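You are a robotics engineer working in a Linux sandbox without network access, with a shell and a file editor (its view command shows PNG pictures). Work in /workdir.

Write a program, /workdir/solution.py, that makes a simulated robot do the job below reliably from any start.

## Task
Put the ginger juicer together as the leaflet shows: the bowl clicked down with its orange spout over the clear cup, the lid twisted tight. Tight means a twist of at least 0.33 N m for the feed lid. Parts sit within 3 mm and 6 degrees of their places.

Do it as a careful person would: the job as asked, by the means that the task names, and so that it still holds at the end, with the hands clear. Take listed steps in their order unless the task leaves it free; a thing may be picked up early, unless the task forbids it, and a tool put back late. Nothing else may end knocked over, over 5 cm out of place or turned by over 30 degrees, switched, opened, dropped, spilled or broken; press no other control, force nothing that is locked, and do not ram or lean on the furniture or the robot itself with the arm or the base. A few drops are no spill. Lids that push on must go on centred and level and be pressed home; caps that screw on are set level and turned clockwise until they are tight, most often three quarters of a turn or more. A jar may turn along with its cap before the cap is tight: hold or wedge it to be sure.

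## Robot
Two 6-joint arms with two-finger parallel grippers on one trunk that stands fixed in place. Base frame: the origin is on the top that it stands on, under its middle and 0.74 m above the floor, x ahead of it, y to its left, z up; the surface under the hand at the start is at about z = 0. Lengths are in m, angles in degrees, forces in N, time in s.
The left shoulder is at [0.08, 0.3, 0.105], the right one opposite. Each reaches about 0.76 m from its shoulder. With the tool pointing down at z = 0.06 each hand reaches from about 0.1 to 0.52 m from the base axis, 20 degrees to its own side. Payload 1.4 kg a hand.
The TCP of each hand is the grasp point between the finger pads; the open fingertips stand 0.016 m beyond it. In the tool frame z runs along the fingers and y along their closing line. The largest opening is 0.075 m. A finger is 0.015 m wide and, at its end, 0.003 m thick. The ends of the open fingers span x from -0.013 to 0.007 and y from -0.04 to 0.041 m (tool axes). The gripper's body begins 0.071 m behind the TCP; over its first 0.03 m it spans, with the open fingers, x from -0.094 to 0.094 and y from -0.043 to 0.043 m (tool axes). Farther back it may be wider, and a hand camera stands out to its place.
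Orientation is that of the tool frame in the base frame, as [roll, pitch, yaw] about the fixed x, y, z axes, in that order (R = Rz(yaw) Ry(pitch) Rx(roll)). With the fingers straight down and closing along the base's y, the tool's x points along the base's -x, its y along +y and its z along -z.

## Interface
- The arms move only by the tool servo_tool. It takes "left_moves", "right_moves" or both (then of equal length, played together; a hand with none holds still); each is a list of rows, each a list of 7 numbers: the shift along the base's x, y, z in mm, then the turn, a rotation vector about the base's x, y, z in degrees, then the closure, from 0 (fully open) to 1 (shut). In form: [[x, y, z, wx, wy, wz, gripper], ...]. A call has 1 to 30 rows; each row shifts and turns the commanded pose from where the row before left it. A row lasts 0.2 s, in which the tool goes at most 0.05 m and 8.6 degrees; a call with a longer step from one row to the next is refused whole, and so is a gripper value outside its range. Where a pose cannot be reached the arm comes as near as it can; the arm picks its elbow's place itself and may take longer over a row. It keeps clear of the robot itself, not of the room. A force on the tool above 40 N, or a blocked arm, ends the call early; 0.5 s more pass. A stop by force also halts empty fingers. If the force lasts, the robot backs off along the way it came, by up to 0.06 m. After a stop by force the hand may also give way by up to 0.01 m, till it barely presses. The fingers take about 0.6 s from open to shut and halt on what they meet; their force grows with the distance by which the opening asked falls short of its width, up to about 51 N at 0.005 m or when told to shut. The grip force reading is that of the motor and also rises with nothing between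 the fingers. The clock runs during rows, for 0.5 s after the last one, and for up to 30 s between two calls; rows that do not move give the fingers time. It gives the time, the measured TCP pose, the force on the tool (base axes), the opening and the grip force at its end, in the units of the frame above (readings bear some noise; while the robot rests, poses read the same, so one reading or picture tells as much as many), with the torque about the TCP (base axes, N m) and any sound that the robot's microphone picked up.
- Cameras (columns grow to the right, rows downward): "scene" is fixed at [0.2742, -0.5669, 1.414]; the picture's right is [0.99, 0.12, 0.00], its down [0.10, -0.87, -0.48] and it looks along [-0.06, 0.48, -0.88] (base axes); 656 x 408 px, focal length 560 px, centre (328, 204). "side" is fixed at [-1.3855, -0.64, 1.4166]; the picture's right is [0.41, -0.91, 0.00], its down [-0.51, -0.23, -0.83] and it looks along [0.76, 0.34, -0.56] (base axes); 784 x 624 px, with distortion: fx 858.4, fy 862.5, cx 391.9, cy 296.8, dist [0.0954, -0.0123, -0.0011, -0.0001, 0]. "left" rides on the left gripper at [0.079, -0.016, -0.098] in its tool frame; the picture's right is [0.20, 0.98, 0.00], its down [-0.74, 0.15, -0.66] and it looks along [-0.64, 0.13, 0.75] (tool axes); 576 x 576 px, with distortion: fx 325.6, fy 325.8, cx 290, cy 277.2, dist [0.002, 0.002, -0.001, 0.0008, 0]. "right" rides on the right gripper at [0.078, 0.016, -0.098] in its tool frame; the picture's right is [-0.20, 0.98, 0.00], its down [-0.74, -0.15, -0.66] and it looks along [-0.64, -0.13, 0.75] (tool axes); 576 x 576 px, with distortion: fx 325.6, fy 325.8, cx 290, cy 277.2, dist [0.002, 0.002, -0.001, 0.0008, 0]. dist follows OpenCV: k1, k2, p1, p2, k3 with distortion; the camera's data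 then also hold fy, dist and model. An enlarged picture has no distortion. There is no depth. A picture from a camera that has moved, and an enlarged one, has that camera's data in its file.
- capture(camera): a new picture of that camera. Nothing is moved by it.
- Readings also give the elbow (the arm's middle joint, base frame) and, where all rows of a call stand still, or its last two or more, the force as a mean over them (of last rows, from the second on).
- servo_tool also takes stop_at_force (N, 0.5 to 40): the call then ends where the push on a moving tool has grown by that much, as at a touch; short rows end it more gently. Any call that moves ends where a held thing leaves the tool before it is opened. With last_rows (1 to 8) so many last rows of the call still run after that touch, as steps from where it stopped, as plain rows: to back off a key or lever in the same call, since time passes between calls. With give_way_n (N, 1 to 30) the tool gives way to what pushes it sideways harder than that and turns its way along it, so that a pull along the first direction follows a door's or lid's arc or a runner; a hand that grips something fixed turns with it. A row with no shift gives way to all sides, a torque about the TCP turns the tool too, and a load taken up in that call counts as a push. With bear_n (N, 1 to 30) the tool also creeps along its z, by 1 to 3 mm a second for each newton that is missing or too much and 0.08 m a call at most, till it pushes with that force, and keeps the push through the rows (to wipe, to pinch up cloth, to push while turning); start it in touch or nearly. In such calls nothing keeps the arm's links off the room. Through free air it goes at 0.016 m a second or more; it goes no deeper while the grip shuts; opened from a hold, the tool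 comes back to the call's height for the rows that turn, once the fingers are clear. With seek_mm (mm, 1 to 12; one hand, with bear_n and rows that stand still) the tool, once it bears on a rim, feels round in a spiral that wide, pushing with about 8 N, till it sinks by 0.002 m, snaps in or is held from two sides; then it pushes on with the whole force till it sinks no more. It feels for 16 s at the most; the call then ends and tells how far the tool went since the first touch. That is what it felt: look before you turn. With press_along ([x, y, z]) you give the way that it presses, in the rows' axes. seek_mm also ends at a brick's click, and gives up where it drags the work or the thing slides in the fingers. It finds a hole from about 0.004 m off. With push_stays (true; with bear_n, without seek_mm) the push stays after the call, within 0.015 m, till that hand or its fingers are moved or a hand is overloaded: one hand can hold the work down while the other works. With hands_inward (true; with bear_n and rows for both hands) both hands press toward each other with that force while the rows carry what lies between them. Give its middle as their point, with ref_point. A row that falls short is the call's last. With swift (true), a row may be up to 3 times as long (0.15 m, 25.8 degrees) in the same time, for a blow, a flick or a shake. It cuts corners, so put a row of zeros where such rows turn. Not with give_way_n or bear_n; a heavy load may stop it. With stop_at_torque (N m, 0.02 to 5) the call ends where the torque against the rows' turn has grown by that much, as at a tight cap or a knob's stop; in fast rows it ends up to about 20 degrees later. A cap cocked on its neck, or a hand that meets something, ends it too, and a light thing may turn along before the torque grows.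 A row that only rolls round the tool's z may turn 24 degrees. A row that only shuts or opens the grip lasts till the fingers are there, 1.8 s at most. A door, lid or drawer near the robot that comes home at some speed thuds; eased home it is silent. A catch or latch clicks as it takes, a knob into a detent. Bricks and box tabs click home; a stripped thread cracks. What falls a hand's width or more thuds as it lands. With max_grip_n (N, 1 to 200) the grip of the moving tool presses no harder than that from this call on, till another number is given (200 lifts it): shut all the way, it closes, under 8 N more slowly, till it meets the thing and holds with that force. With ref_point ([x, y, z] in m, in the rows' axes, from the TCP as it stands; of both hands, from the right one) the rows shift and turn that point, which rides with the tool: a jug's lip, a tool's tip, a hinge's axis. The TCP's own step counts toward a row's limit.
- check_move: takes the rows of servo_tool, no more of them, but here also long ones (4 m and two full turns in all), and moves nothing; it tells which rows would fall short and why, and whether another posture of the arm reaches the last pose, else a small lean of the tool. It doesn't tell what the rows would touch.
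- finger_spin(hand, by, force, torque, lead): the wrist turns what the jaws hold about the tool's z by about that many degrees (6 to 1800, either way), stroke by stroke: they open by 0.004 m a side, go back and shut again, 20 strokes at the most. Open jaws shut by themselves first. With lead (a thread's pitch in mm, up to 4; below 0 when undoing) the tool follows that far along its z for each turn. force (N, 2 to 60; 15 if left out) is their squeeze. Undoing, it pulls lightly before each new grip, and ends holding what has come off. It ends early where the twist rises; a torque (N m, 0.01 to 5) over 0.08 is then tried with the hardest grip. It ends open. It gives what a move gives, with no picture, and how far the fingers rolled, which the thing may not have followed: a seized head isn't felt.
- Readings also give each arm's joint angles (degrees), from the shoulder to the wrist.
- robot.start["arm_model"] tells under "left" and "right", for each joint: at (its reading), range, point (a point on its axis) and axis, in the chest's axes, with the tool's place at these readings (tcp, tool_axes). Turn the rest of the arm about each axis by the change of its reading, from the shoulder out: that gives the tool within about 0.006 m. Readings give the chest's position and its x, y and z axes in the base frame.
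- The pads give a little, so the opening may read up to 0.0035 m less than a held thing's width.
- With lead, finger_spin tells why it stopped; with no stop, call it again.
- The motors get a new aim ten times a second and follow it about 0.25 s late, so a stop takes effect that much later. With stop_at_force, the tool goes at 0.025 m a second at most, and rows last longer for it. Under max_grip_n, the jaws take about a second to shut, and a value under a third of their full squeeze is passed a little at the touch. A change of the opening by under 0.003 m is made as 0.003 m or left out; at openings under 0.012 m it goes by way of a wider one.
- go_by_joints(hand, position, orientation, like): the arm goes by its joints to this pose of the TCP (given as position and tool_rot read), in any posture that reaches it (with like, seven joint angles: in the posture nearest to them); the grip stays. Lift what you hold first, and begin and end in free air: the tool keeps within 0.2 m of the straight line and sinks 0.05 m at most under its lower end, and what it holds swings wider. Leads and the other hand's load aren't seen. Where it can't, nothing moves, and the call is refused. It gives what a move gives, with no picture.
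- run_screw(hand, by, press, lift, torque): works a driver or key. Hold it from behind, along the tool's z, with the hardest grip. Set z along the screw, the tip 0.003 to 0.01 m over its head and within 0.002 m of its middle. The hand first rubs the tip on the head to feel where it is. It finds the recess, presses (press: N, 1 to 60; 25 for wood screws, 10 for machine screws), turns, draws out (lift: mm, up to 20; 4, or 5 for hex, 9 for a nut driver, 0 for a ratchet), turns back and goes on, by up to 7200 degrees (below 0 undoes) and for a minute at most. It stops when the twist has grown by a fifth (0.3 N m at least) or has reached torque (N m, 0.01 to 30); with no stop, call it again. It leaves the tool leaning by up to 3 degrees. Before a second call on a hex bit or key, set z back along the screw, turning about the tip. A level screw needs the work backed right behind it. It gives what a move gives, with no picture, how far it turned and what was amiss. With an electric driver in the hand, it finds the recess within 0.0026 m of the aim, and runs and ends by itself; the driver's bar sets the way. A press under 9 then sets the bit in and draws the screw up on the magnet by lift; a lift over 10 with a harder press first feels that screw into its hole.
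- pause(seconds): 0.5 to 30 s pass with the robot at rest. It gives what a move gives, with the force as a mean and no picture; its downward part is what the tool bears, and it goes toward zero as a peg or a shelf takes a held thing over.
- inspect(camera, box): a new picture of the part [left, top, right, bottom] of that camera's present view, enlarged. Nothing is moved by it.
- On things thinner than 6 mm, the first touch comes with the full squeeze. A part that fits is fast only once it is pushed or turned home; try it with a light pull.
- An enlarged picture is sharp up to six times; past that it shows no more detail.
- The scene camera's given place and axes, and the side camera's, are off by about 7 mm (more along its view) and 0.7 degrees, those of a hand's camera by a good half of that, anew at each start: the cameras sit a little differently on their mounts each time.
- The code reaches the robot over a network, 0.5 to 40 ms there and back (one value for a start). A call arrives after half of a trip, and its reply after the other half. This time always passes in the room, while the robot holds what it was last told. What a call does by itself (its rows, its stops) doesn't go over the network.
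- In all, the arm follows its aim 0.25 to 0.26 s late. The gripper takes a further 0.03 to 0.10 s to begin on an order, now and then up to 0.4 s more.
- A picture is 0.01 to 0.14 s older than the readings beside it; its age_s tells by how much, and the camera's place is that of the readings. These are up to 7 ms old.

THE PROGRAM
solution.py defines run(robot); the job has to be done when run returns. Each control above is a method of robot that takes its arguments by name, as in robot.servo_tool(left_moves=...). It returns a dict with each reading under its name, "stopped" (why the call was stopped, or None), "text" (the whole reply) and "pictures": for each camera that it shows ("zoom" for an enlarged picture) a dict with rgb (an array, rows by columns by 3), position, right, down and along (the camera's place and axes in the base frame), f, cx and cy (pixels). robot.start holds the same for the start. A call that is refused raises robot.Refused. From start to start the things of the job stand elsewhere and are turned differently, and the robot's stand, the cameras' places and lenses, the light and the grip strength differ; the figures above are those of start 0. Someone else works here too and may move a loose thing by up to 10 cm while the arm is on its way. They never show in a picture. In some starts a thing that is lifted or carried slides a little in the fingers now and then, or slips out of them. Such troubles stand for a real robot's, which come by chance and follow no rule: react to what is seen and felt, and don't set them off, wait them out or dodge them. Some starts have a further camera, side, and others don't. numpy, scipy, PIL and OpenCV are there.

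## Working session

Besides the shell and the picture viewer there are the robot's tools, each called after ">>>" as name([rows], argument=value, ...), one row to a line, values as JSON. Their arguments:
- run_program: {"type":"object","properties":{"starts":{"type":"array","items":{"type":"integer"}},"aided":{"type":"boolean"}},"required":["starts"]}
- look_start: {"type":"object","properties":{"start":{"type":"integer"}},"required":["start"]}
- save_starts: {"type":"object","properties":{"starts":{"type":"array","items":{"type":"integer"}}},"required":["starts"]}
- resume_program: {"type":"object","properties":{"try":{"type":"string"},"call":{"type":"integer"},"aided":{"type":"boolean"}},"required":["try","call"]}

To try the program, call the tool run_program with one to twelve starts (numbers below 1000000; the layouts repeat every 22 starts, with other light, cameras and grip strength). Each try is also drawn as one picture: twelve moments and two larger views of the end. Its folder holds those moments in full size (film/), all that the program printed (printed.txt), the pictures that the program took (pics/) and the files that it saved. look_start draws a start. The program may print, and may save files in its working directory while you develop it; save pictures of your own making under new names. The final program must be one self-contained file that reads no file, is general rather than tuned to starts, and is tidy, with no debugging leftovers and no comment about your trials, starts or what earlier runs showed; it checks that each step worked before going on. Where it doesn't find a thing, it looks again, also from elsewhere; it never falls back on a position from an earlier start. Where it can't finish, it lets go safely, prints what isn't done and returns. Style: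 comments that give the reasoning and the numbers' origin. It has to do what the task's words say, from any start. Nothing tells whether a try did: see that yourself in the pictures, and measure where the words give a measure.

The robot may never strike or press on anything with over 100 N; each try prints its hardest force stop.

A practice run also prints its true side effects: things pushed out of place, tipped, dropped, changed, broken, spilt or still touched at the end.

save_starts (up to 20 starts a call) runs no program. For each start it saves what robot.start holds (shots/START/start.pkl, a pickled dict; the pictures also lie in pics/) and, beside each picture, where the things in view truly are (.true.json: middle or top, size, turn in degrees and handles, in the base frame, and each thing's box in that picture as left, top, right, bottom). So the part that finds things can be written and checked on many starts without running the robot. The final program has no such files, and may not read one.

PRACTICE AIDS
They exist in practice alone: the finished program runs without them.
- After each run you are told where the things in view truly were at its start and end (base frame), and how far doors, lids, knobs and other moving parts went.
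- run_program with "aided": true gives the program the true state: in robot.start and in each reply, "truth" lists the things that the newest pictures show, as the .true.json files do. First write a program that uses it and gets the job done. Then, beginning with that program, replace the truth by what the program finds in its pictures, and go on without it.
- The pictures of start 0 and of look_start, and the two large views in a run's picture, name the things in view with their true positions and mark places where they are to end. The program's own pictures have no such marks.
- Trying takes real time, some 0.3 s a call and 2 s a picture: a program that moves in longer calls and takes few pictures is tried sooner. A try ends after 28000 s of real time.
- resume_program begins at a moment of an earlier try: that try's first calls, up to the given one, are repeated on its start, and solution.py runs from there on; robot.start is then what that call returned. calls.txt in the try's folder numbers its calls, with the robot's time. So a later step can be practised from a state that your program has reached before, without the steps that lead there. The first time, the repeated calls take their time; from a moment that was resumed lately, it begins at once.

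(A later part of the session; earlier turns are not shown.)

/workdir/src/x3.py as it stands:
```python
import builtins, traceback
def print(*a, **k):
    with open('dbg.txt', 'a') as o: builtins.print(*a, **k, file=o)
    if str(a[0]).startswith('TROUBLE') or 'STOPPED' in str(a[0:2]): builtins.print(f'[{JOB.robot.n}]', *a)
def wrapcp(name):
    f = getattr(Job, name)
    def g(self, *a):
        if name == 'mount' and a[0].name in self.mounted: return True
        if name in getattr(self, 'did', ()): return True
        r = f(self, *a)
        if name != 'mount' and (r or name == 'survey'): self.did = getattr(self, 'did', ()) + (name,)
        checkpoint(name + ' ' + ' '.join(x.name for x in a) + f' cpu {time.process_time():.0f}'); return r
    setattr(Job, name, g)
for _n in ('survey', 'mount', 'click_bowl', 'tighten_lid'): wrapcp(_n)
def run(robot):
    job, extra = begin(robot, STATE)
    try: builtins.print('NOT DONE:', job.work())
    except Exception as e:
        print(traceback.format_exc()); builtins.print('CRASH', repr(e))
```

```bash
cd /workdir/src; wc -l p*.py dev.py x3.py; cat go.sh build.sh; cat p1_geometry.py p2_shapes.py
```

```text
  216 p1_geometry.py
  202 p2_shapes.py
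  233 p3_vision.py
  293 p4_arm.py
  146 p5_scene.py
  115 p6_plan.py
  166 p7_cell.py
  171 p8_job.py
  202 p9_job.py
   97 dev.py
   19 x3.py
 1860 total
#!/bin/sh
cd /workdir/src; ./build.sh dev.py x3.py; if [ -n "$1" ]; then echo "STATE = '$(ls /workdir/runs/$1*/state_$2.pkl)'" >> ../solution.py; else echo "STATE = None" >> ../solution.py; fi; tail -1 ../solution.py
#!/bin/sh
cd /workdir/src; cat p[0-9]*.py "$@" > ../solution.py; python3 -c "import ast,sys; ast.parse(open('../solution.py').read())"
"""Puts the ginger juicer together, in the order of its leaflet.

The arms' readings are off by degrees, and the parts fit with a play of 1 to 2 mm. So everything
is measured with the two hand cameras, by laying the parts' known outlines over the edges in the
pictures. The base serves as the gauge from which each arm's errors are learnt. While one hand
sets a part in, the other hand's camera watches from the side.

Lengths are in metres and angles in radians; tables of shapes are written in millimetres.
A frame is a 4 x 4 matrix. Most functions also take arrays of frames or postures.
"""
from copy import copy
from dataclasses import dataclass, replace
from functools import partial

import cv2
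import numpy as np
from scipy.optimize import least_squares
from scipy.spatial.transform import Rotation

MM, DEG = 1e-3, np.pi / 180
UP = np.array([0.0, 0.0, 1.0])


class Trouble(Exception):
    """A step did not work; the message says what was seen or felt."""


class NoWay(Trouble):
    """A move was not begun, since no way for it was found."""


# ---------------------------------------------------------------------------------------------
# Frames
# ---------------------------------------------------------------------------------------------

def spin(axis, angle):
    """The rotation about x, y or z (axis 0, 1 or 2)."""
    angle = np.asarray(angle, float)
    i, j = (axis + 1) % 3, (axis + 2) % 3
    R = np.zeros(angle.shape + (3, 3))
    R[..., axis, axis] = 1
    R[..., i, i] = R[..., j, j] = np.cos(angle)
    R[..., j, i], R[..., i, j] = np.sin(angle), -np.sin(angle)
    return R


def frame(R=np.eye(3), p=(0, 0, 0)):
    p = np.asarray(p, float)
    T = np.zeros(np.broadcast_shapes(R.shape[:-2], p.shape[:-1]) + (4, 4))
    T[..., :3, :3], T[..., :3, 3], T[..., 3, 3] = R, p, 1
    return T


def inverse(T):
    R = np.swapaxes(T[..., :3, :3], -1, -2)
    return frame(R, -(R @ T[..., :3, 3:])[..., 0])


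def carry(T, points):
    """Points given in frame T, in the frame that T is given in."""
    return points @ np.swapaxes(T[..., :3, :3], -1, -2) + T[..., None, :3, 3]


def twist(v):
    """The frame of a shift v[:3] and a rotation vector v[3:]."""
    return frame(Rotation.from_rotvec(v[..., 3:]).as_matrix(), v[..., :3])


def untwist(T):
    return np.concatenate([T[..., :3, 3], Rotation.from_matrix(T[..., :3, :3]).as_rotvec()], -1)


def raised(T, height):
    return frame(p=np.multiply.outer(height, UP)) @ T


def turned(T, angle):
    """T turned about its own z."""
    return T @ frame(spin(2, angle))


def heading(T):
    return np.arctan2(T[..., 1, 0], T[..., 0, 0])


def lean(T):
    return np.arccos(np.clip(T[..., 2, 2], -1, 1))


def standing(T):
    """T set upright on the table."""
    return frame(spin(2, heading(T)), T[..., :3, 3] * [1, 1, 0])


def wrap(angle):
    return (angle + np.pi) % (2 * np.pi) - np.pi


def length(v):
    return np.linalg.norm(v, axis=-1)


def unit(v):
    return v / np.maximum(length(v), 1e-12)[..., None]


def grid(*axes):
    """All combinations of the given values, one to a row."""
    return np.stack(np.meshgrid(*axes, indexing="ij"), -1).reshape(-1, len(axes)).astype(float)


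def spread(shift, turn):
    """Six standard deviations from those of the shifts (mm) and of the turns (degrees)."""
    return np.r_[np.broadcast_to(shift, 3) * MM, np.broadcast_to(turn, 3) * DEG] + 1e-7


# ---------------------------------------------------------------------------------------------
# The arm's build. Lengths and ranges are those of robot.start["arm_model"]; side is 1 for the
# left arm and -1 for its mirror image. A posture q holds the six joints that move.
# ---------------------------------------------------------------------------------------------

SHOULDER_OFFSET, UPPER_ARM, FOREARM, WRIST = 0.02, 0.264, np.array([0.245, 0, 0.060]), 0.074
TCP_FROM_WRIST = np.array([0.044, 0.0, 0.1663])
# The elbow (third) and the wrist's yaw (fifth) are kept from where the arm is singular.
JOINT_RANGE = np.array([[-148, -70, 22, -88, 20, -118], [173, 118, 175, 88, 160, 118]]) * DEG


def foot(side):
    return np.array([0.06, 0.3 * side, 0.105])


def link_frames(side, q):
    """The frames of the upper arm, the forearm, the wrist and the tool."""
    q = np.moveaxis(q, -1, 0)
    upper = frame(spin(2, -side * q[0]), foot(side)) @ frame(spin(1, q[1]), (SHOULDER_OFFSET, 0, 0))
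    fore = upper @ frame(spin(1, q[2] - np.pi / 2), (0, 0, UPPER_ARM))
    wrist = fore @ frame(spin(1, q[3]), FOREARM)
    roll = spin(2, side * (q[4] - np.pi / 2)) @ spin(0, -side * q[5]) @ spin(1, np.pi / 2)
    return upper, fore, wrist, wrist @ frame(roll, (WRIST, 0, 0)) @ frame(p=TCP_FROM_WRIST)


def posture_for(side, T):
    """The posture that puts the tool at T; NaN where it is out of reach."""
    R = T[..., :3, :3]
    x, y, z = np.moveaxis(T[..., :3, 3] - R @ TCP_FROM_WRIST - foot(side), -1, 0)
    azimuth = np.arctan2(y, x)
    # What is left of the rotation is pitch (joints 2 to 4), yaw (joint 5) and roll (joint 6).
    M = spin(2, -azimuth) @ R @ spin(1, -np.pi / 2)
    pitch = wrap(np.arctan2(-M[..., 2, 0], M[..., 0, 0]) - np.pi / 2) + np.pi / 2
    yaw = np.arcsin(np.clip(M[..., 1, 0], -1, 1))
    roll = np.arctan2(-M[..., 1, 2], M[..., 1, 1])
    out, up = np.hypot(x, y) - SHOULDER_OFFSET - WRIST * np.cos(pitch), z + WRIST * np.sin(pitch)
    a, b, c = UPPER_ARM, length(FOREARM), np.hypot(out, up)
    with np.errstate(invalid="ignore"):
        shoulder = np.arctan2(out, up) - np.arccos((a * a + c * c - b * b) / (2 * a * c))
        elbow = np.pi - np.arccos((a * a + b * b - c * c) / (2 * a * b))
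    elbow = elbow + np.arctan2(FOREARM[2], FOREARM[0])
    return np.stack([-side * azimuth, shoulder, elbow, pitch - shoulder - elbow + np.pi / 2,
                     np.pi / 2 + side * yaw, -side * roll], -1)


def joint_room(q):
    """How far the posture is from the nearest end of a joint's range, or from folding over the foot."""
    slope = q[..., 1] + q[..., 2] - np.pi / 2
    out = (SHOULDER_OFFSET + UPPER_ARM * np.sin(q[..., 1]) + FOREARM[0] * np.cos(slope)
           + FOREARM[2] * np.sin(slope) + WRIST * np.cos(slope + q[..., 3]))
    # With the wrist within 0.08 m of the first joint's axis, that joint is nearly singular.
    room = np.minimum(np.minimum(q - JOINT_RANGE[0], JOINT_RANGE[1] - q).min(-1), (out - 0.08) / UPPER_ARM)
    return np.nan_to_num(room, nan=-np.pi)


def tool_axes(azimuth, tilt):
    """Fingers down, swung by tilt toward the azimuth; they close level, the camera is on the low side."""
    return spin(2, azimuth) @ spin(1, np.pi - tilt)


def camera_mount(side):
    """The hand camera's frame (right, down, along) in the tool frame, as the robot gives it."""
    along = unit(np.array([-0.643, 0.133 * side, 0.754]))
    down = unit(np.cross(along, [0.2026 * side, 0.979, 0]))
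    return frame(np.c_[np.cross(down, along), down, along], (0.0785, -0.0164 * side, -0.0976))


# Cross sections of a finger, measured in pictures: z, least x, most x, thickness (tool frame).
FINGER = np.array([(15, -6, 8, 2.5), (-12.5, -26, 8, 6.4), (-34, -46, 8, 15.5),
                   (-48, -93, 8, 21.5), (-71, -93, 5, 25)]) * MM
FULL_WIDTH = 0.075


def finger_corners(width, levels=FINGER[:, 0]):
    """The corners of both fingers' cross sections at these z: (finger, level, corner, xyz)."""
    back, front, thick = (np.interp(-levels, -FINGER[:, 0], FINGER[:, k]) for k in (1, 2, 3))
    one = np.array([[x, width / 2 + y, levels] for x in (back, front) for y in (0 * thick, thick)])
    one = one.transpose(2, 0, 1)
    return np.array([one, one * [1, -1, 1]])


def ball_chain(start, end, radius, count):
    return np.c_[np.linspace(start, end, count), np.full(count, radius)] * MM


def hand_balls(side, width):
    """Balls (x, y, z, radius) that stand for the gripper and its camera, in the tool frame."""
    corners = finger_corners(width, np.array([15, 8, 0, -12, -24, -36, -48, -66]) * MM)
    points = np.vstack([corners.reshape(-1, 3), (corners[:, 4:, 1] + corners[:, 4:, 3]).reshape(-1, 3) / 2])
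    body = np.c_[grid([-80, -44, -8], [-34, 0, 34], [-76]), np.full(9, 17)] * MM
    camera = ball_chain((30, -8 * side, -95), (84, -17 * side, -103), 0, 3)
    camera[:, 3] = np.array([12, 12, 27]) * MM
    return np.vstack([np.c_[points, np.zeros(len(points))], body, camera,
                      ball_chain((-44, 0, -110), (-44, 0, -170), 36, 3)])


# Balls for the upper arm, the forearm and the wrist, in their frames.
LINK_BALLS = (ball_chain((0, 0, 0), (0, 0, 264), 45, 6),
              ball_chain((45, 0, 55), (245, 0, 60), 42, 5),
              ball_chain((37, 0, 0), (74, 0, 0), 42, 2))


# ---------------------------------------------------------------------------------------------
# The things' shapes, measured in enlarged pictures from many sides
# ---------------------------------------------------------------------------------------------

# A tint weighs red, green and blue so that a body comes out higher than what lies behind it.
DARK, PALE, RUDDY, CLEAR = (-1, -1, -1), (1, 0, 0), (1, -1, 0), (0, 0, 0)


class Lathed:
    """A body of revolution about the z of frame `at`.

    profile: corners (radius, z), counter-clockwise, so that the outside is met going up.
    quiet:   corners that make no edge in a picture.
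    rough:   sides whose silhouette is not the profile's.
    gap:     half the width of a cut right through the body along x.
    """

    def __init__(self, profile, tint, at=np.eye(4), quiet=(), rough=(), gap=0):
        self.profile = np.array(profile, float) * MM
        self.tint, self.at, self.quiet, self.rough, self.gap = tint, at, quiet, rough, gap * MM
        self.sides = np.roll(self.profile, -1, 0) - self.profile
        self.normals = unit(self.sides[:, ::-1] * [1, -1])

    def edges(self, eye, step):
        """Points on the rims and flanks seen from eye: place, tangent, normal, whether on the silhouette."""
        eye = carry(inverse(self.at), eye[None])[0]
        eye_radius, eye_angle = max(length(eye[:2]), 1e-6), np.arctan2(eye[1], eye[0])
        rows = [np.zeros((0, 9))]  # radius, z, angle; tangent (out, up, around); normal (out, up); silhouette
        for i, (corner, side, normal) in enumerate(zip(self.profile, self.sides, self.normals)):
            if corner[0] > 0 and i not in self.quiet:
                count = max(8, int(2 * np.pi * corner[0] / step))
                rim = np.tile(np.r_[corner, 0, 0, 0, 1, unit(normal + self.normals[i - 1]), 0], (count, 1))
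                rim[:, 2] = (np.arange(count) + 0.37 * i) * 2 * np.pi / count
                to_eye = np.c_[eye_radius * np.cos(rim[:, 2] - eye_angle), np.full(count, eye[2])] - corner
                rim[:, 8] = (to_eye @ normal > 0) != (to_eye @ self.normals[i - 1] > 0)
                rows.append(rim)
            if normal[0] > 0.2 and i not in self.rough:
                # The silhouette lies where the line of sight is square to the normal.
                cos = (normal @ corner - normal[1] * eye[2]) / (normal[0] * eye_radius)
                count = round(length(side) / step)
                for sign in (-1, 1) if abs(cos) < 0.98 and count else ():
                    line = np.tile(np.r_[corner, eye_angle + sign * np.arccos(cos), unit(side), 0, normal, 1],
                                   (count, 1))
                    line[:, :2] += np.outer((np.arange(count) + 0.5) / count, side)
                    rows.append(line)
        rows = np.vstack(rows)
        rows = rows[abs(rows[:, 0] * np.sin(rows[:, 2])) >= self.gap]
        r, z, angle, out, up, around, n_out, n_up, silhouette = rows.T
        c, s, R = np.cos(angle), np.sin(angle), self.at[:3, :3].T
        return (carry(self.at, np.c_[r * c, r * s, z]),
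                np.c_[out * c - around * s, out * s + around * c, up] @ R,
                np.c_[n_out * c, n_out * s, n_up] @ R, silhouette > 0)

    def hides(self, points, eye):
        """Whether the line from each point to the eye crosses one of the profile's cones."""
        if self.tint == CLEAR:
            return np.zeros(len(points), bool)
        local = carry(inverse(self.at), np.vstack([points, eye]))
        (x, y, z), (dx, dy, dz) = local[:-1].T[..., None], (local[-1] - local[:-1]).T[..., None]
        (r0, z0), (dr, rise) = self.profile.T, self.sides.T
        rise = np.where(rise == 0, 2e-5, rise)  # a flat ring is taken as a very flat cone
        e, f = r0 + dr / rise * (z - z0), dr / rise * dz
        a, b, c = dx * dx + dy * dy - f * f, x * dx + y * dy - e * f, x * x + y * y - e * e
        with np.errstate(invalid="ignore", divide="ignore"):
            t = (-b + np.multiply.outer([-1, 1], np.sqrt(b * b - a * c))) / a
        u = (z + t * dz - z0) / rise
        return ((t > 0) & (t < 1) & (u >= 0) & (u <= 1)).any((0, 2))


class Slab:
    """A flat thing with a clockwise outline in the xy plane of frame `at`; it hides nothing."""

    def __init__(self, outline, thickness, tint, at=np.eye(4)):
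        self.corners, self.thickness = np.array(outline, float) * MM, thickness * MM
        self.tint, self.at = tint, at

    def edges(self, eye, step):
        eye = carry(inverse(self.at), eye[None])[0]
        rows = []
        for start, end in zip(self.corners, np.roll(self.corners, -1, 0)):
            along = unit(end - start)
            normal = np.array([-along[1], along[0]])
            # The silhouette is the lower edge on the near side and the upper edge on the far side.
            z, up = (0.3 * MM, -1) if (eye[:2] - start) @ normal > 0 else (self.thickness - 0.4 * MM, 1)
            count = max(1, round(length(end - start) / step))
            rows += [[*(start + u * (end - start)), z, *along, 0, *normal, up]
                     for u in (np.arange(count) + 0.5) / count]
        rows, R = np.array(rows), self.at[:3, :3].T
        return carry(self.at, rows[:, :3]), rows[:, 3:6] @ R, unit(rows[:, 6:]) @ R, np.ones(len(rows), bool)

    def hides(self, points, eye):
        return np.zeros(len(points), bool)


def tube(inner, outer, low, high, tint, **options):
    return Lathed([(outer, low), (outer, high), (inner, high), (inner, low)], tint, **options)


def spout(sign, tint):
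    return Lathed([(0, 58), (7.3, 58), (7.3, 100), (0, 100)], tint, quiet=(1, 2),
                  at=frame(spin(1, sign * np.pi / 2), (0, 0, 10 * MM)))


RING_OFFSET = 108 * MM  # from the base's axis to each cup's ring; the orange one lies toward +x
CUP = [(0, 0), (25.8, 0), (28.5, 80), (25.8, 80), (23.5, 2), (0, 2)]
PLATE_QUARTER = np.array([(48, 76), (56, 74.5), (125, 50), (135, 45), (142, 37), (146, 24)])
PLATE_HALF = np.vstack([PLATE_QUARTER, PLATE_QUARTER[::-1] * [1, -1]])
MOTOR = Lathed([(0, 12), (68.2, 12), (64.8, 115), (0, 115)], PALE, quiet=(2,))
BOWL = [tube(55, 58, 5, 66, CLEAR, quiet=(0, 3)),
        Lathed([(9.5, 0), (58, 0), (58, 5), (34.5, 5), (34.5, 11), (31.5, 11), (31.5, 5), (9.5, 5)],
               DARK, quiet=(0, 3, 6))]
SPOUTS = [spout(1, RUDDY), spout(-1, DARK)]
LEAFLET_WIDTH, LEAFLET_SLOPE, LEAFLET_LEAN = 424, 302, 28.3 * DEG

# Every shape stands on z = 0 about its own z axis. The bowl's orange spout points along +x.
SHAPES = {
    "motor": [MOTOR, tube(59.5, 64.7, 115, 127.5, DARK)],
    "base": [MOTOR, tube(59.5, 64.7, 115, 127.5, DARK, gap=14),
             Slab(np.vstack([PLATE_HALF, -PLATE_HALF]), 12, DARK),
             tube(28, 31.5, 12, 16, CLEAR, quiet=(0, 3), at=frame(p=(RING_OFFSET, 0, 0))),
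             tube(28, 31.5, 12, 16, CLEAR, quiet=(0, 3), at=frame(p=(-RING_OFFSET, 0, 0)))],
    "juice cup": [Lathed(CUP, CLEAR)],
    "pulp cup": [Lathed(CUP, DARK, quiet=(4,))],
    "round of the bowl": BOWL,
    "spouts": SPOUTS,
    "bowl": BOWL + SPOUTS,
    "cage": [tube(48.9, 53.8, 0, 8, RUDDY), tube(48.9, 53.8, 60, 70, RUDDY)],
    "strainer": [Lathed([(9, 0), (30, 0), (30, 10), (45.5, 62), (47, 62), (47, 80), (43, 80), (43, 62),
                         (27, 10), (27, 3), (9, 3)], DARK, quiet=(0, 3, 9))],
    "auger": [Lathed([(0, 0), (23, 0), (30.4, 54), (26, 61), (9, 63), (9, 82), (0, 82)], RUDDY, rough=(1,))],
    "lid": [Lathed([(59.5, 0), (62.5, 0), (62.5, 36.5), (24.2, 46.5), (24.2, 100), (21.2, 100),
                    (21.2, 43), (59.5, 33)], PALE, quiet=(0, 7))],
    "pusher": [Lathed([(0, 0), (19, 0), (19, 55), (24, 55), (24, 61), (13, 61), (14.4, 80.4), (12, 83),
                       (0, 83)], DARK, quiet=(2,))],
    # The printed face rises from the leaflet's y axis and leans back toward +x.
    "leaflet": [Slab(grid([0, LEAFLET_SLOPE], [-LEAFLET_WIDTH / 2, LEAFLET_WIDTH / 2])[[0, 1, 3, 2]], 0.7, PALE,
                     at=frame(spin(1, LEAFLET_LEAN - np.pi / 2)))],
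}

# For keeping clear, each thing is a set of upright tubes: x, y, inner and outer radius, z from, z to.
BULK = {name: np.array(tubes, float) * MM for name, tubes in {
    "base": [(0, 0, 0, 68, 0, 115), (0, 0, 59, 66, 115, 128), (0, 0, 0, 8, 115, 151),
             (-95, 0, 0, 55, 0, 16), (95, 0, 0, 55, 0, 16)],
    "juice cup": [(0, 0, 25, 28.5, 0, 80)],
    "pulp cup": [(0, 0, 25, 28.5, 0, 80)],
    "bowl": [(0, 0, 55, 58, 0, 66), (0, 0, 0, 58, 0, 11)]
            + [(x, 0, 0, 10, 0, 18) for x in (-100, -84, -68, 68, 84, 100)],
    "cage": [(0, 0, 49, 54, 0, 70)],
    "strainer": [(0, 0, 43, 47, 62, 80), (0, 0, 0, 45, 0, 55)],
    "auger": [(0, 0, 0, 33, 0, 57), (0, 0, 0, 26, 57, 62), (0, 0, 0, 9, 62, 82)],
    "lid": [(0, 0, 0, 62.5, 0, 40), (0, 0, 0, 45, 40, 46), (0, 0, 0, 24.2, 46, 100)],
    "pusher": [(0, 0, 0, 19, 0, 55), (0, 0, 0, 24, 55, 61), (0, 0, 0, 14.4, 61, 83)],
}.items()}


def height_of(name):
    return BULK[name][:, 5].max()


def part_balls(name):
    """Balls on the outside of a part, in its own frame."""
    points = [np.zeros((1, 3))]
    for x, y, _, radius, low, high in BULK[name]:
        angle, z = grid(np.linspace(0, 2 * np.pi, 3 + int(radius / (6 * MM)), endpoint=False),
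                        np.linspace(low, high, 1 + int(np.ceil((high - low) / (40 * MM))))).T
        points.append(np.c_[x + radius * np.cos(angle), y + radius * np.sin(angle), z])
    points = np.vstack(points)
    return np.c_[points, np.zeros(len(points))]


@dataclass
class Part:
    """How a loose part is held and where it belongs; lengths in mm, forces in N."""
    name: str
    wall: float     # radius of the wall that is pinched; 0 where the fingers span the part
    tips: float     # height on the part down to which the fingertips reach
    opening: float  # of the fingers as they come and go
    width: float    # what the opening reads with the part held
    force: float    # of the grip
    weight: float
    seat: tuple     # x and z of its place in the base's frame
    gates: tuple    # heights over its place, just short of a tight spot, each with how well it is lined up there
    drop: float     # the height over its place at which it is let go
    swing: int = 0  # by how many times 10 degrees it may have to be turned either way to go in


# In the leaflet's order. The cage and the strainer stand only 9 and 10 mm proud of what surrounds
# them, so the fingers may reach no deeper. The lid's seat is the start of its thread. The strainer
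# and the lid are let go just over their last tight spot: free, they centre themselves from 2.5 mm off.
PARTS = {part.name: part for part in (
    Part("juice cup", 0, 52, 75, 54.5, 18, 0.3, (108, 12), ((7.5, 1.5),), 0.5),
    Part("pulp cup", 0, 52, 75, 54.5, 18, 0.3, (-108, 12), ((7.5, 1.5),), 0.5),
    Part("bowl", 56.5, 42, 32, 3.5, 50, 1.2, (0, 115), ((39.5, 2.2), (16, 1.5)), 2.5),
    Part("cage", 51.3, 59.5, 30, 3.5, 50, 0.3, (0, 120), ((64.5, 1.3),), 3),
    Part("strainer", 45, 68.5, 30, 3.5, 50, 0.6, (0, 120), ((34.5, 2.0), (10, 2.0)), 10),
    Part("auger", 0, 65, 44, 17, 50, 2.0, (0, 124), ((30.5, 2.0),), 1, swing=3),
    Part("lid", 0, 70, 75, 47.5, 50, 1.0, (0, 175), ((7, 1.3),), 7),
    Part("pusher", 0, 63.5, 56, 27, 40, 0.5, (0, 216.5), ((58.5, 2.0),), 1.5))}
# The bowl clicks only under a push through its middle: with the fingertips on its floor, astride the shaft.
BOWL_FLOOR = replace(PARTS["bowl"], wall=0, tips=5, opening=36)
```

```bash
cd /workdir/src; cat p3_vision.py
```

```text
# ---------------------------------------------------------------------------------------------
# Seeing: outlines laid over edges. Edges, unlike colours, stand glare and colour casts.
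# ---------------------------------------------------------------------------------------------

def sample(image, pixels):
    """The image's values at any array of (column, row), interpolated."""
    flat = pixels.reshape(-1, 2).astype(np.float32)
    # OpenCV wants the points as a picture of limited size.
    padded = np.vstack([flat, np.zeros((1024 - len(flat) % 1024, 2), np.float32)]).reshape(-1, 1024, 2)
    values = cv2.remap(image, padded, None, cv2.INTER_LINEAR, borderMode=cv2.BORDER_REPLICATE)
    return values.reshape(padded.size // 2, -1)[:len(flat)].reshape(pixels.shape[:-1] + image.shape[2:])


def edge_normals(points, tangents):
    """The direction across an edge in the picture; both arguments in the camera's frame."""
    along = unit(tangents[..., :2] * points[..., 2:] - points[..., :2] * tangents[..., 2:])
    return along[..., ::-1] * [1, -1]


class View:
    """A hand camera's picture with the arm and the posture that it was taken in."""

    def __init__(self, picture, arm):
        self.arm, self.q = arm, arm.q.copy()
        self.image = cv2.GaussianBlur(picture["rgb"].astype(np.float32), (0, 0), 0.8)
        self.focal = np.array([picture["f"], picture.get("fy", picture["f"])])
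        self.centre = np.array([picture["cx"], picture["cy"]]) - 0.5  # pixels are counted from their middles
        self.distortion = picture.get("dist", np.zeros(5))
        self.free = np.ones(self.image.shape[:2], np.uint8)
        self.fields = {}

    @property
    def camera(self):
        return self.arm.camera(self.q)

    def project(self, points):
        """Pixels of points given in the camera's frame."""
        x, y = np.moveaxis(points[..., :2] / np.maximum(points[..., 2:], 1 * MM), -1, 0)
        k1, k2, p1, p2 = self.distortion[:4]
        x, y = np.clip(x, -2, 2), np.clip(y, -2, 2)  # the lens model holds only near the picture
        r2 = x * x + y * y
        gain = 1 + r2 * (k1 + k2 * r2) + 2 * (p1 * y + p2 * x)
        return np.stack([x * gain + p2 * r2, y * gain + p1 * r2], -1) * self.focal + self.centre

    def blank_out(self, width, balls):
        """Marks what the camera's own gripper and the given balls cover."""
        to_camera = inverse(self.arm.mount)
        pieces = [finger[k:k + 2].reshape(-1, 3) for finger in finger_corners(width) for k in range(len(FINGER) - 1)]
        pieces.append(grid([-93, 8], [-65, 65], [-58, -110]) * MM)
        for piece in pieces:
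            hull = cv2.convexHull(self.project(carry(to_camera, piece)).astype(np.int32))
            cv2.fillConvexPoly(self.free, hull, 0)
        centres = carry(inverse(self.camera), balls[:, :3])
        for centre, pixel, radius in zip(centres, self.project(centres), balls[:, 3] + 8 * MM):
            if centre[2] > 0.45 * length(centre):
                cv2.circle(self.free, pixel.astype(int).tolist(), int(self.focal[0] * radius / centre[2]), 0, -1)
        rim = 2 * int(self.focal[0] * 0.012) + 1  # 1.5 mm at the fingertips
        self.free = cv2.erode(self.free, np.ones((rim, rim), np.uint8))
        self.free[:4] = self.free[-4:] = self.free[:, :4] = self.free[:, -4:] = 0

    def leaving_out(self, poses):
        """The same picture with these things blanked out, so that their edges mislead no search."""
        view = copy(self)
        view.free = self.free.copy()
        for name in poses.keys() & BULK.keys():
            points = carry(inverse(self.camera) @ poses[name], part_balls(name)[:, :3])
            if (points[:, 2] > 20 * MM).all():
                cv2.fillConvexPoly(view.free, cv2.convexHull(self.project(points).astype(np.int32)), 0)
        return view

    def shows(self, pixels):
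        column, row = np.moveaxis(np.clip(pixels, 0, np.array(self.free.shape[::-1]) - 1).astype(int), -1, 0)
        return self.free[row, column] > 0

    def colours(self, points):
        """The colours at those of the points that the picture shows, over its mean colour (against a cast)."""
        pixels = self.project(carry(inverse(self.camera), points))
        return sample(self.image, pixels[self.shows(pixels)]) / self.image.mean((0, 1))

    def agreement(self, points, tangents, blur):
        """From -1 to 1: how well edges within `blur` pixels run along the given ones."""
        level = max(0, round(2 * np.log2(blur)))
        if level not in self.fields:
            gx, gy = (cv2.Sobel(self.image, cv2.CV_32F, k, 1 - k, scale=1 / 8) for k in (1, 0))
            xx, xy, yy = (gx * gx).sum(2), (gx * gy).sum(2), (gy * gy).sum(2)
            # The doubled angle makes light-dark and dark-light alike. Slopes over 3 grey levels a
            # pixel, which is above the grain, all count the same, so that clear parts show too.
            field = np.dstack([xx - yy, 2 * xy]) / (xx + yy + 3.0 ** 2)[..., None]
            self.fields[level] = cv2.GaussianBlur(field, (0, 0), 2 ** (level / 2))
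        pixels = self.project(points)
        (nx, ny), field = np.moveaxis(edge_normals(points, tangents), -1, 0), sample(self.fields[level], pixels)
        return field[..., 0] * (nx * nx - ny * ny) + field[..., 1] * 2 * nx * ny, self.shows(pixels)

    def nearest_edges(self, pixels, normals, tints, scale):
        """For each pixel the way to the best edge along its outward normal, and a weight from 0 to 1."""
        steps = np.arange(-np.ceil(2.5 * scale) - 2, np.ceil(2.5 * scale) + 2.5)
        beside = np.array([-1.5, 0, 1.5])[:, None] * (normals[:, ::-1] * [-1, 1])[:, None, None]
        strip = sample(self.image, pixels[:, None, None] + steps[:, None, None] * normals[:, None, None] + beside)
        change = (strip[:, 2:].mean(2) - strip[:, :-2].mean(2)) / 2
        slope = length(change)
        before, here, after = slope[:, :-2], slope[:, 1:-1], slope[:, 2:]
        sideways = length(strip[:, 2:-2, 2] - strip[:, 2:-2, 0]) / 3
        peak = (here > before) & (here >= after) & (sideways < here / 2)
        offset = steps[2:-2] + peak * (before - after) / np.minimum(2 * (before - 2 * here + after), -1e-6)
        # A solid body's silhouette is a strong edge at which its tint drops; this tells apart the
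        # many close edges of rims. Other edges only have to stand above the grain.
        needed = np.where(tints.any(1), 7.0, 3.0)[:, None]
        weight = peak * here ** 2 / (here ** 2 + needed ** 2) * np.exp(-(offset / scale) ** 2 / 2)
        weight[(change[:, 1:-1] * tints[:, None]).sum(2) > 0] *= 0.1
        return (offset * weight ** 2).sum(1) / ((weight ** 2).sum(1) + 1e-9), weight.max(1)


def outline(name, poses, camera, step):
    """Those edges of a thing that nothing in poses hides, in its own frame.

    Gives points, tangents (turned so that edge_normals points out of the body), tints and worth.
    A crease within a solid body may show or not, as the light falls, and so is worth less.
    """
    eye = camera[:3, 3]
    local_eye = carry(inverse(poses[name]), eye[None])[0]
    edges = [body.edges(local_eye, step) for body in SHAPES[name]]
    points, tangents, normals, silhouette = map(np.concatenate, zip(*edges))
    tints = np.repeat([body.tint for body in SHAPES[name]], [len(edge[0]) for edge in edges], axis=0)
    worth = np.where(silhouette | ~tints.any(1), 1.0, 0.3)
    tangents[(np.cross(tangents, points - local_eye) * normals).sum(1) < 0] *= -1
    off_surface = carry(poses[name], points + 0.4 * MM * normals)
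    seen = (off_surface - eye) @ camera[:3, 2] > 30 * MM
    for other, pose in poses.items():
        local = carry(inverse(pose), np.vstack([off_surface, eye]))
        for body in SHAPES[other]:
            seen[seen] = ~body.hides(local[:-1][seen], local[-1])
    return points[seen], tangents[seen], (tints * silhouette[:, None])[seen], worth[seen]


def scan(views, name, poses, moves, blur):
    """Scores the thing's pose in poses after each of the moves (frames, in its own axes).

    blur (m) is how far an edge may be off and still count. The score is the mean agreement of
    the edges in view, pulled toward 0 where less than one whole outline is seen.
    """
    total, seen = np.zeros(len(moves)), np.zeros(len(moves))
    for view in views:
        camera = view.camera
        points, tangents, _, worth = outline(name, poses, camera, 10 * MM)
        to_camera = inverse(camera) @ poses[name]
        middle = carry(to_camera, np.array([[0, 0, 40 * MM]]))[0]
        if len(points) == 0 or middle[2] < 0.3 * length(middle):
            continue
        T = to_camera @ moves
        value, shown = view.agreement(carry(T, points), tangents @ np.swapaxes(T[:, :3, :3], 1, 2),
                                      blur * view.focal[0] / middle[2])
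        total += (value * shown) @ worth / worth.sum()
        seen += shown @ worth / worth.sum()
    return total / (seen + 0.3)


@dataclass
class Fit:
    poses: dict        # of all things, the fitted ones updated
    support: dict      # for each thing, the share of its edges in view that the pictures bear out
    seen: dict         # for each thing, how many whole outlines the pictures show
    information: dict  # for each fitted thing, the inverse covariance of its twist


def fit(views, poses, loose, anchors=(), reach=4 * MM, camera_spread=spread(1.0, 0.2)):
    """Moves the things in loose (name: standard deviations in its axes) onto the pictures' edges.

    The anchors stay put and only tell the cameras' own small errors; those of the arm model are
    about 1 mm and 0.2 degrees. Each round matches edges and takes a Gauss-Newton step, while the
    matching distance shrinks from reach to about a pixel.
    """
    stations = list({(view.arm.name, *view.q): view.camera for view in views}.items())
    slot = {key: 6 * k for k, key in enumerate([*loose, *dict(stations)])}
    prior = np.concatenate([*loose.values()] + [camera_spread] * len(stations)) ** -2.0
    state, now = np.zeros(len(prior)), dict(poses)
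    for distance in np.r_[np.geomspace(reach, 0.4 * MM, 8), 0.4 * MM]:
        H, g = np.diag(prior), -prior * state
        hits, counts, seen = ({name: 0.0 for name in [*loose, *anchors]} for _ in range(3))
        for view in views:
            k = slot[(view.arm.name, *view.q)]
            camera = view.camera @ twist(state[k:k + 6])
            for name in hits:
                T = inverse(camera) @ now[name]
                edges = outline(name, now, camera, max(2.5 * MM, 4 * length(T[:3, 3]) / view.focal[0]))
                shown = view.shows(view.project(carry(T, edges[0])))
                if shown.sum() < 8:
                    continue
                own, tangents, tints, worth = (column[shown] for column in edges)
                points = carry(T, own)
                pixels, normals = view.project(points), edge_normals(points, tangents @ T[:3, :3].T)
                per_metre = view.focal[0] / np.median(points[:, 2])
                offset, weight = view.nearest_edges(pixels, normals, tints, np.hypot(0.6, distance * per_metre))
                weight *= worth
                hits[name], counts[name] = hits[name] + weight.sum(), counts[name] + worth.sum()
                seen[name] += shown.mean()
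                # How the edge moves across itself when its point moves, in pixels a metre.
                pull = np.c_[normals, -(normals * points[:, :2]).sum(1) / points[:, 2]] * view.focal[0] / points[:, 2:]
                J = np.zeros((len(points), len(state)))
                J[:, k:k + 6] = -np.c_[pull, np.cross(points, pull)]
                if name in loose:
                    pull = pull @ T[:3, :3]
                    J[:, slot[name]:slot[name] + 6] = np.c_[pull, np.cross(own, pull)]
                # Neighbouring points err together: by about half a pixel and 0.3 mm, six at a time.
                weight = weight / (6 * (0.5 ** 2 + (0.3 * MM * per_metre) ** 2))
                H += J.T @ (J * weight[:, None])
                g += J.T @ (weight * offset)
        state += np.linalg.solve(H, g)
        now.update({name: poses[name] @ twist(state[slot[name]:slot[name] + 6]) for name in loose})
    covariance = np.linalg.inv(H)
    return Fit(now, {name: hits[name] / max(counts[name], 1) for name in hits}, seen,
               {name: np.linalg.inv(covariance[slot[name]:, slot[name]:][:6, :6]) for name in loose})


# The fingers' edges as the hand camera sees them: x, distance out from the pad, z (tool frame).
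FINGER_OUTLINE = np.array([(-36, 0.6, -21.5), (-6, -0.7, 13), (8, -0.7, 15.5), (7.7, 1.9, 13.5),
                           (8, 6.4, -12.5), (7.8, 21.5, -48), (4.7, 24.7, -54)]) * MM


def find_mount(views, width):
    """Where the camera truly sits on its gripper, told by the fingers in its own pictures."""
    sides = np.diff(FINGER_OUTLINE, axis=0)
    points = np.vstack([FINGER_OUTLINE[:-1] + u * sides for u in np.arange(0.05, 1, 0.1)]) + [0, width / 2, 0]
    tangents = np.tile(sides, (10, 1))
    points, tangents = np.vstack([points, points * [1, -1, 1]]), np.vstack([tangents, tangents * [1, -1, 1]])
    mount = camera_mount(views[0].arm.side)
    for step, across, along in ((1.5 * MM, 6, 13), (0.4 * MM, 3, 5)):
        mounts = mount @ frame(p=step * grid(*(np.arange(-n, n + 1) for n in (across, across, along))))
        score = sum(view.agreement(carry(inverse(mounts), points), tangents @ mount[:3, :3], 1.5)[0].mean(1)
                    for view in views)
        mount = mounts[score.argmax()]
    return mount
```

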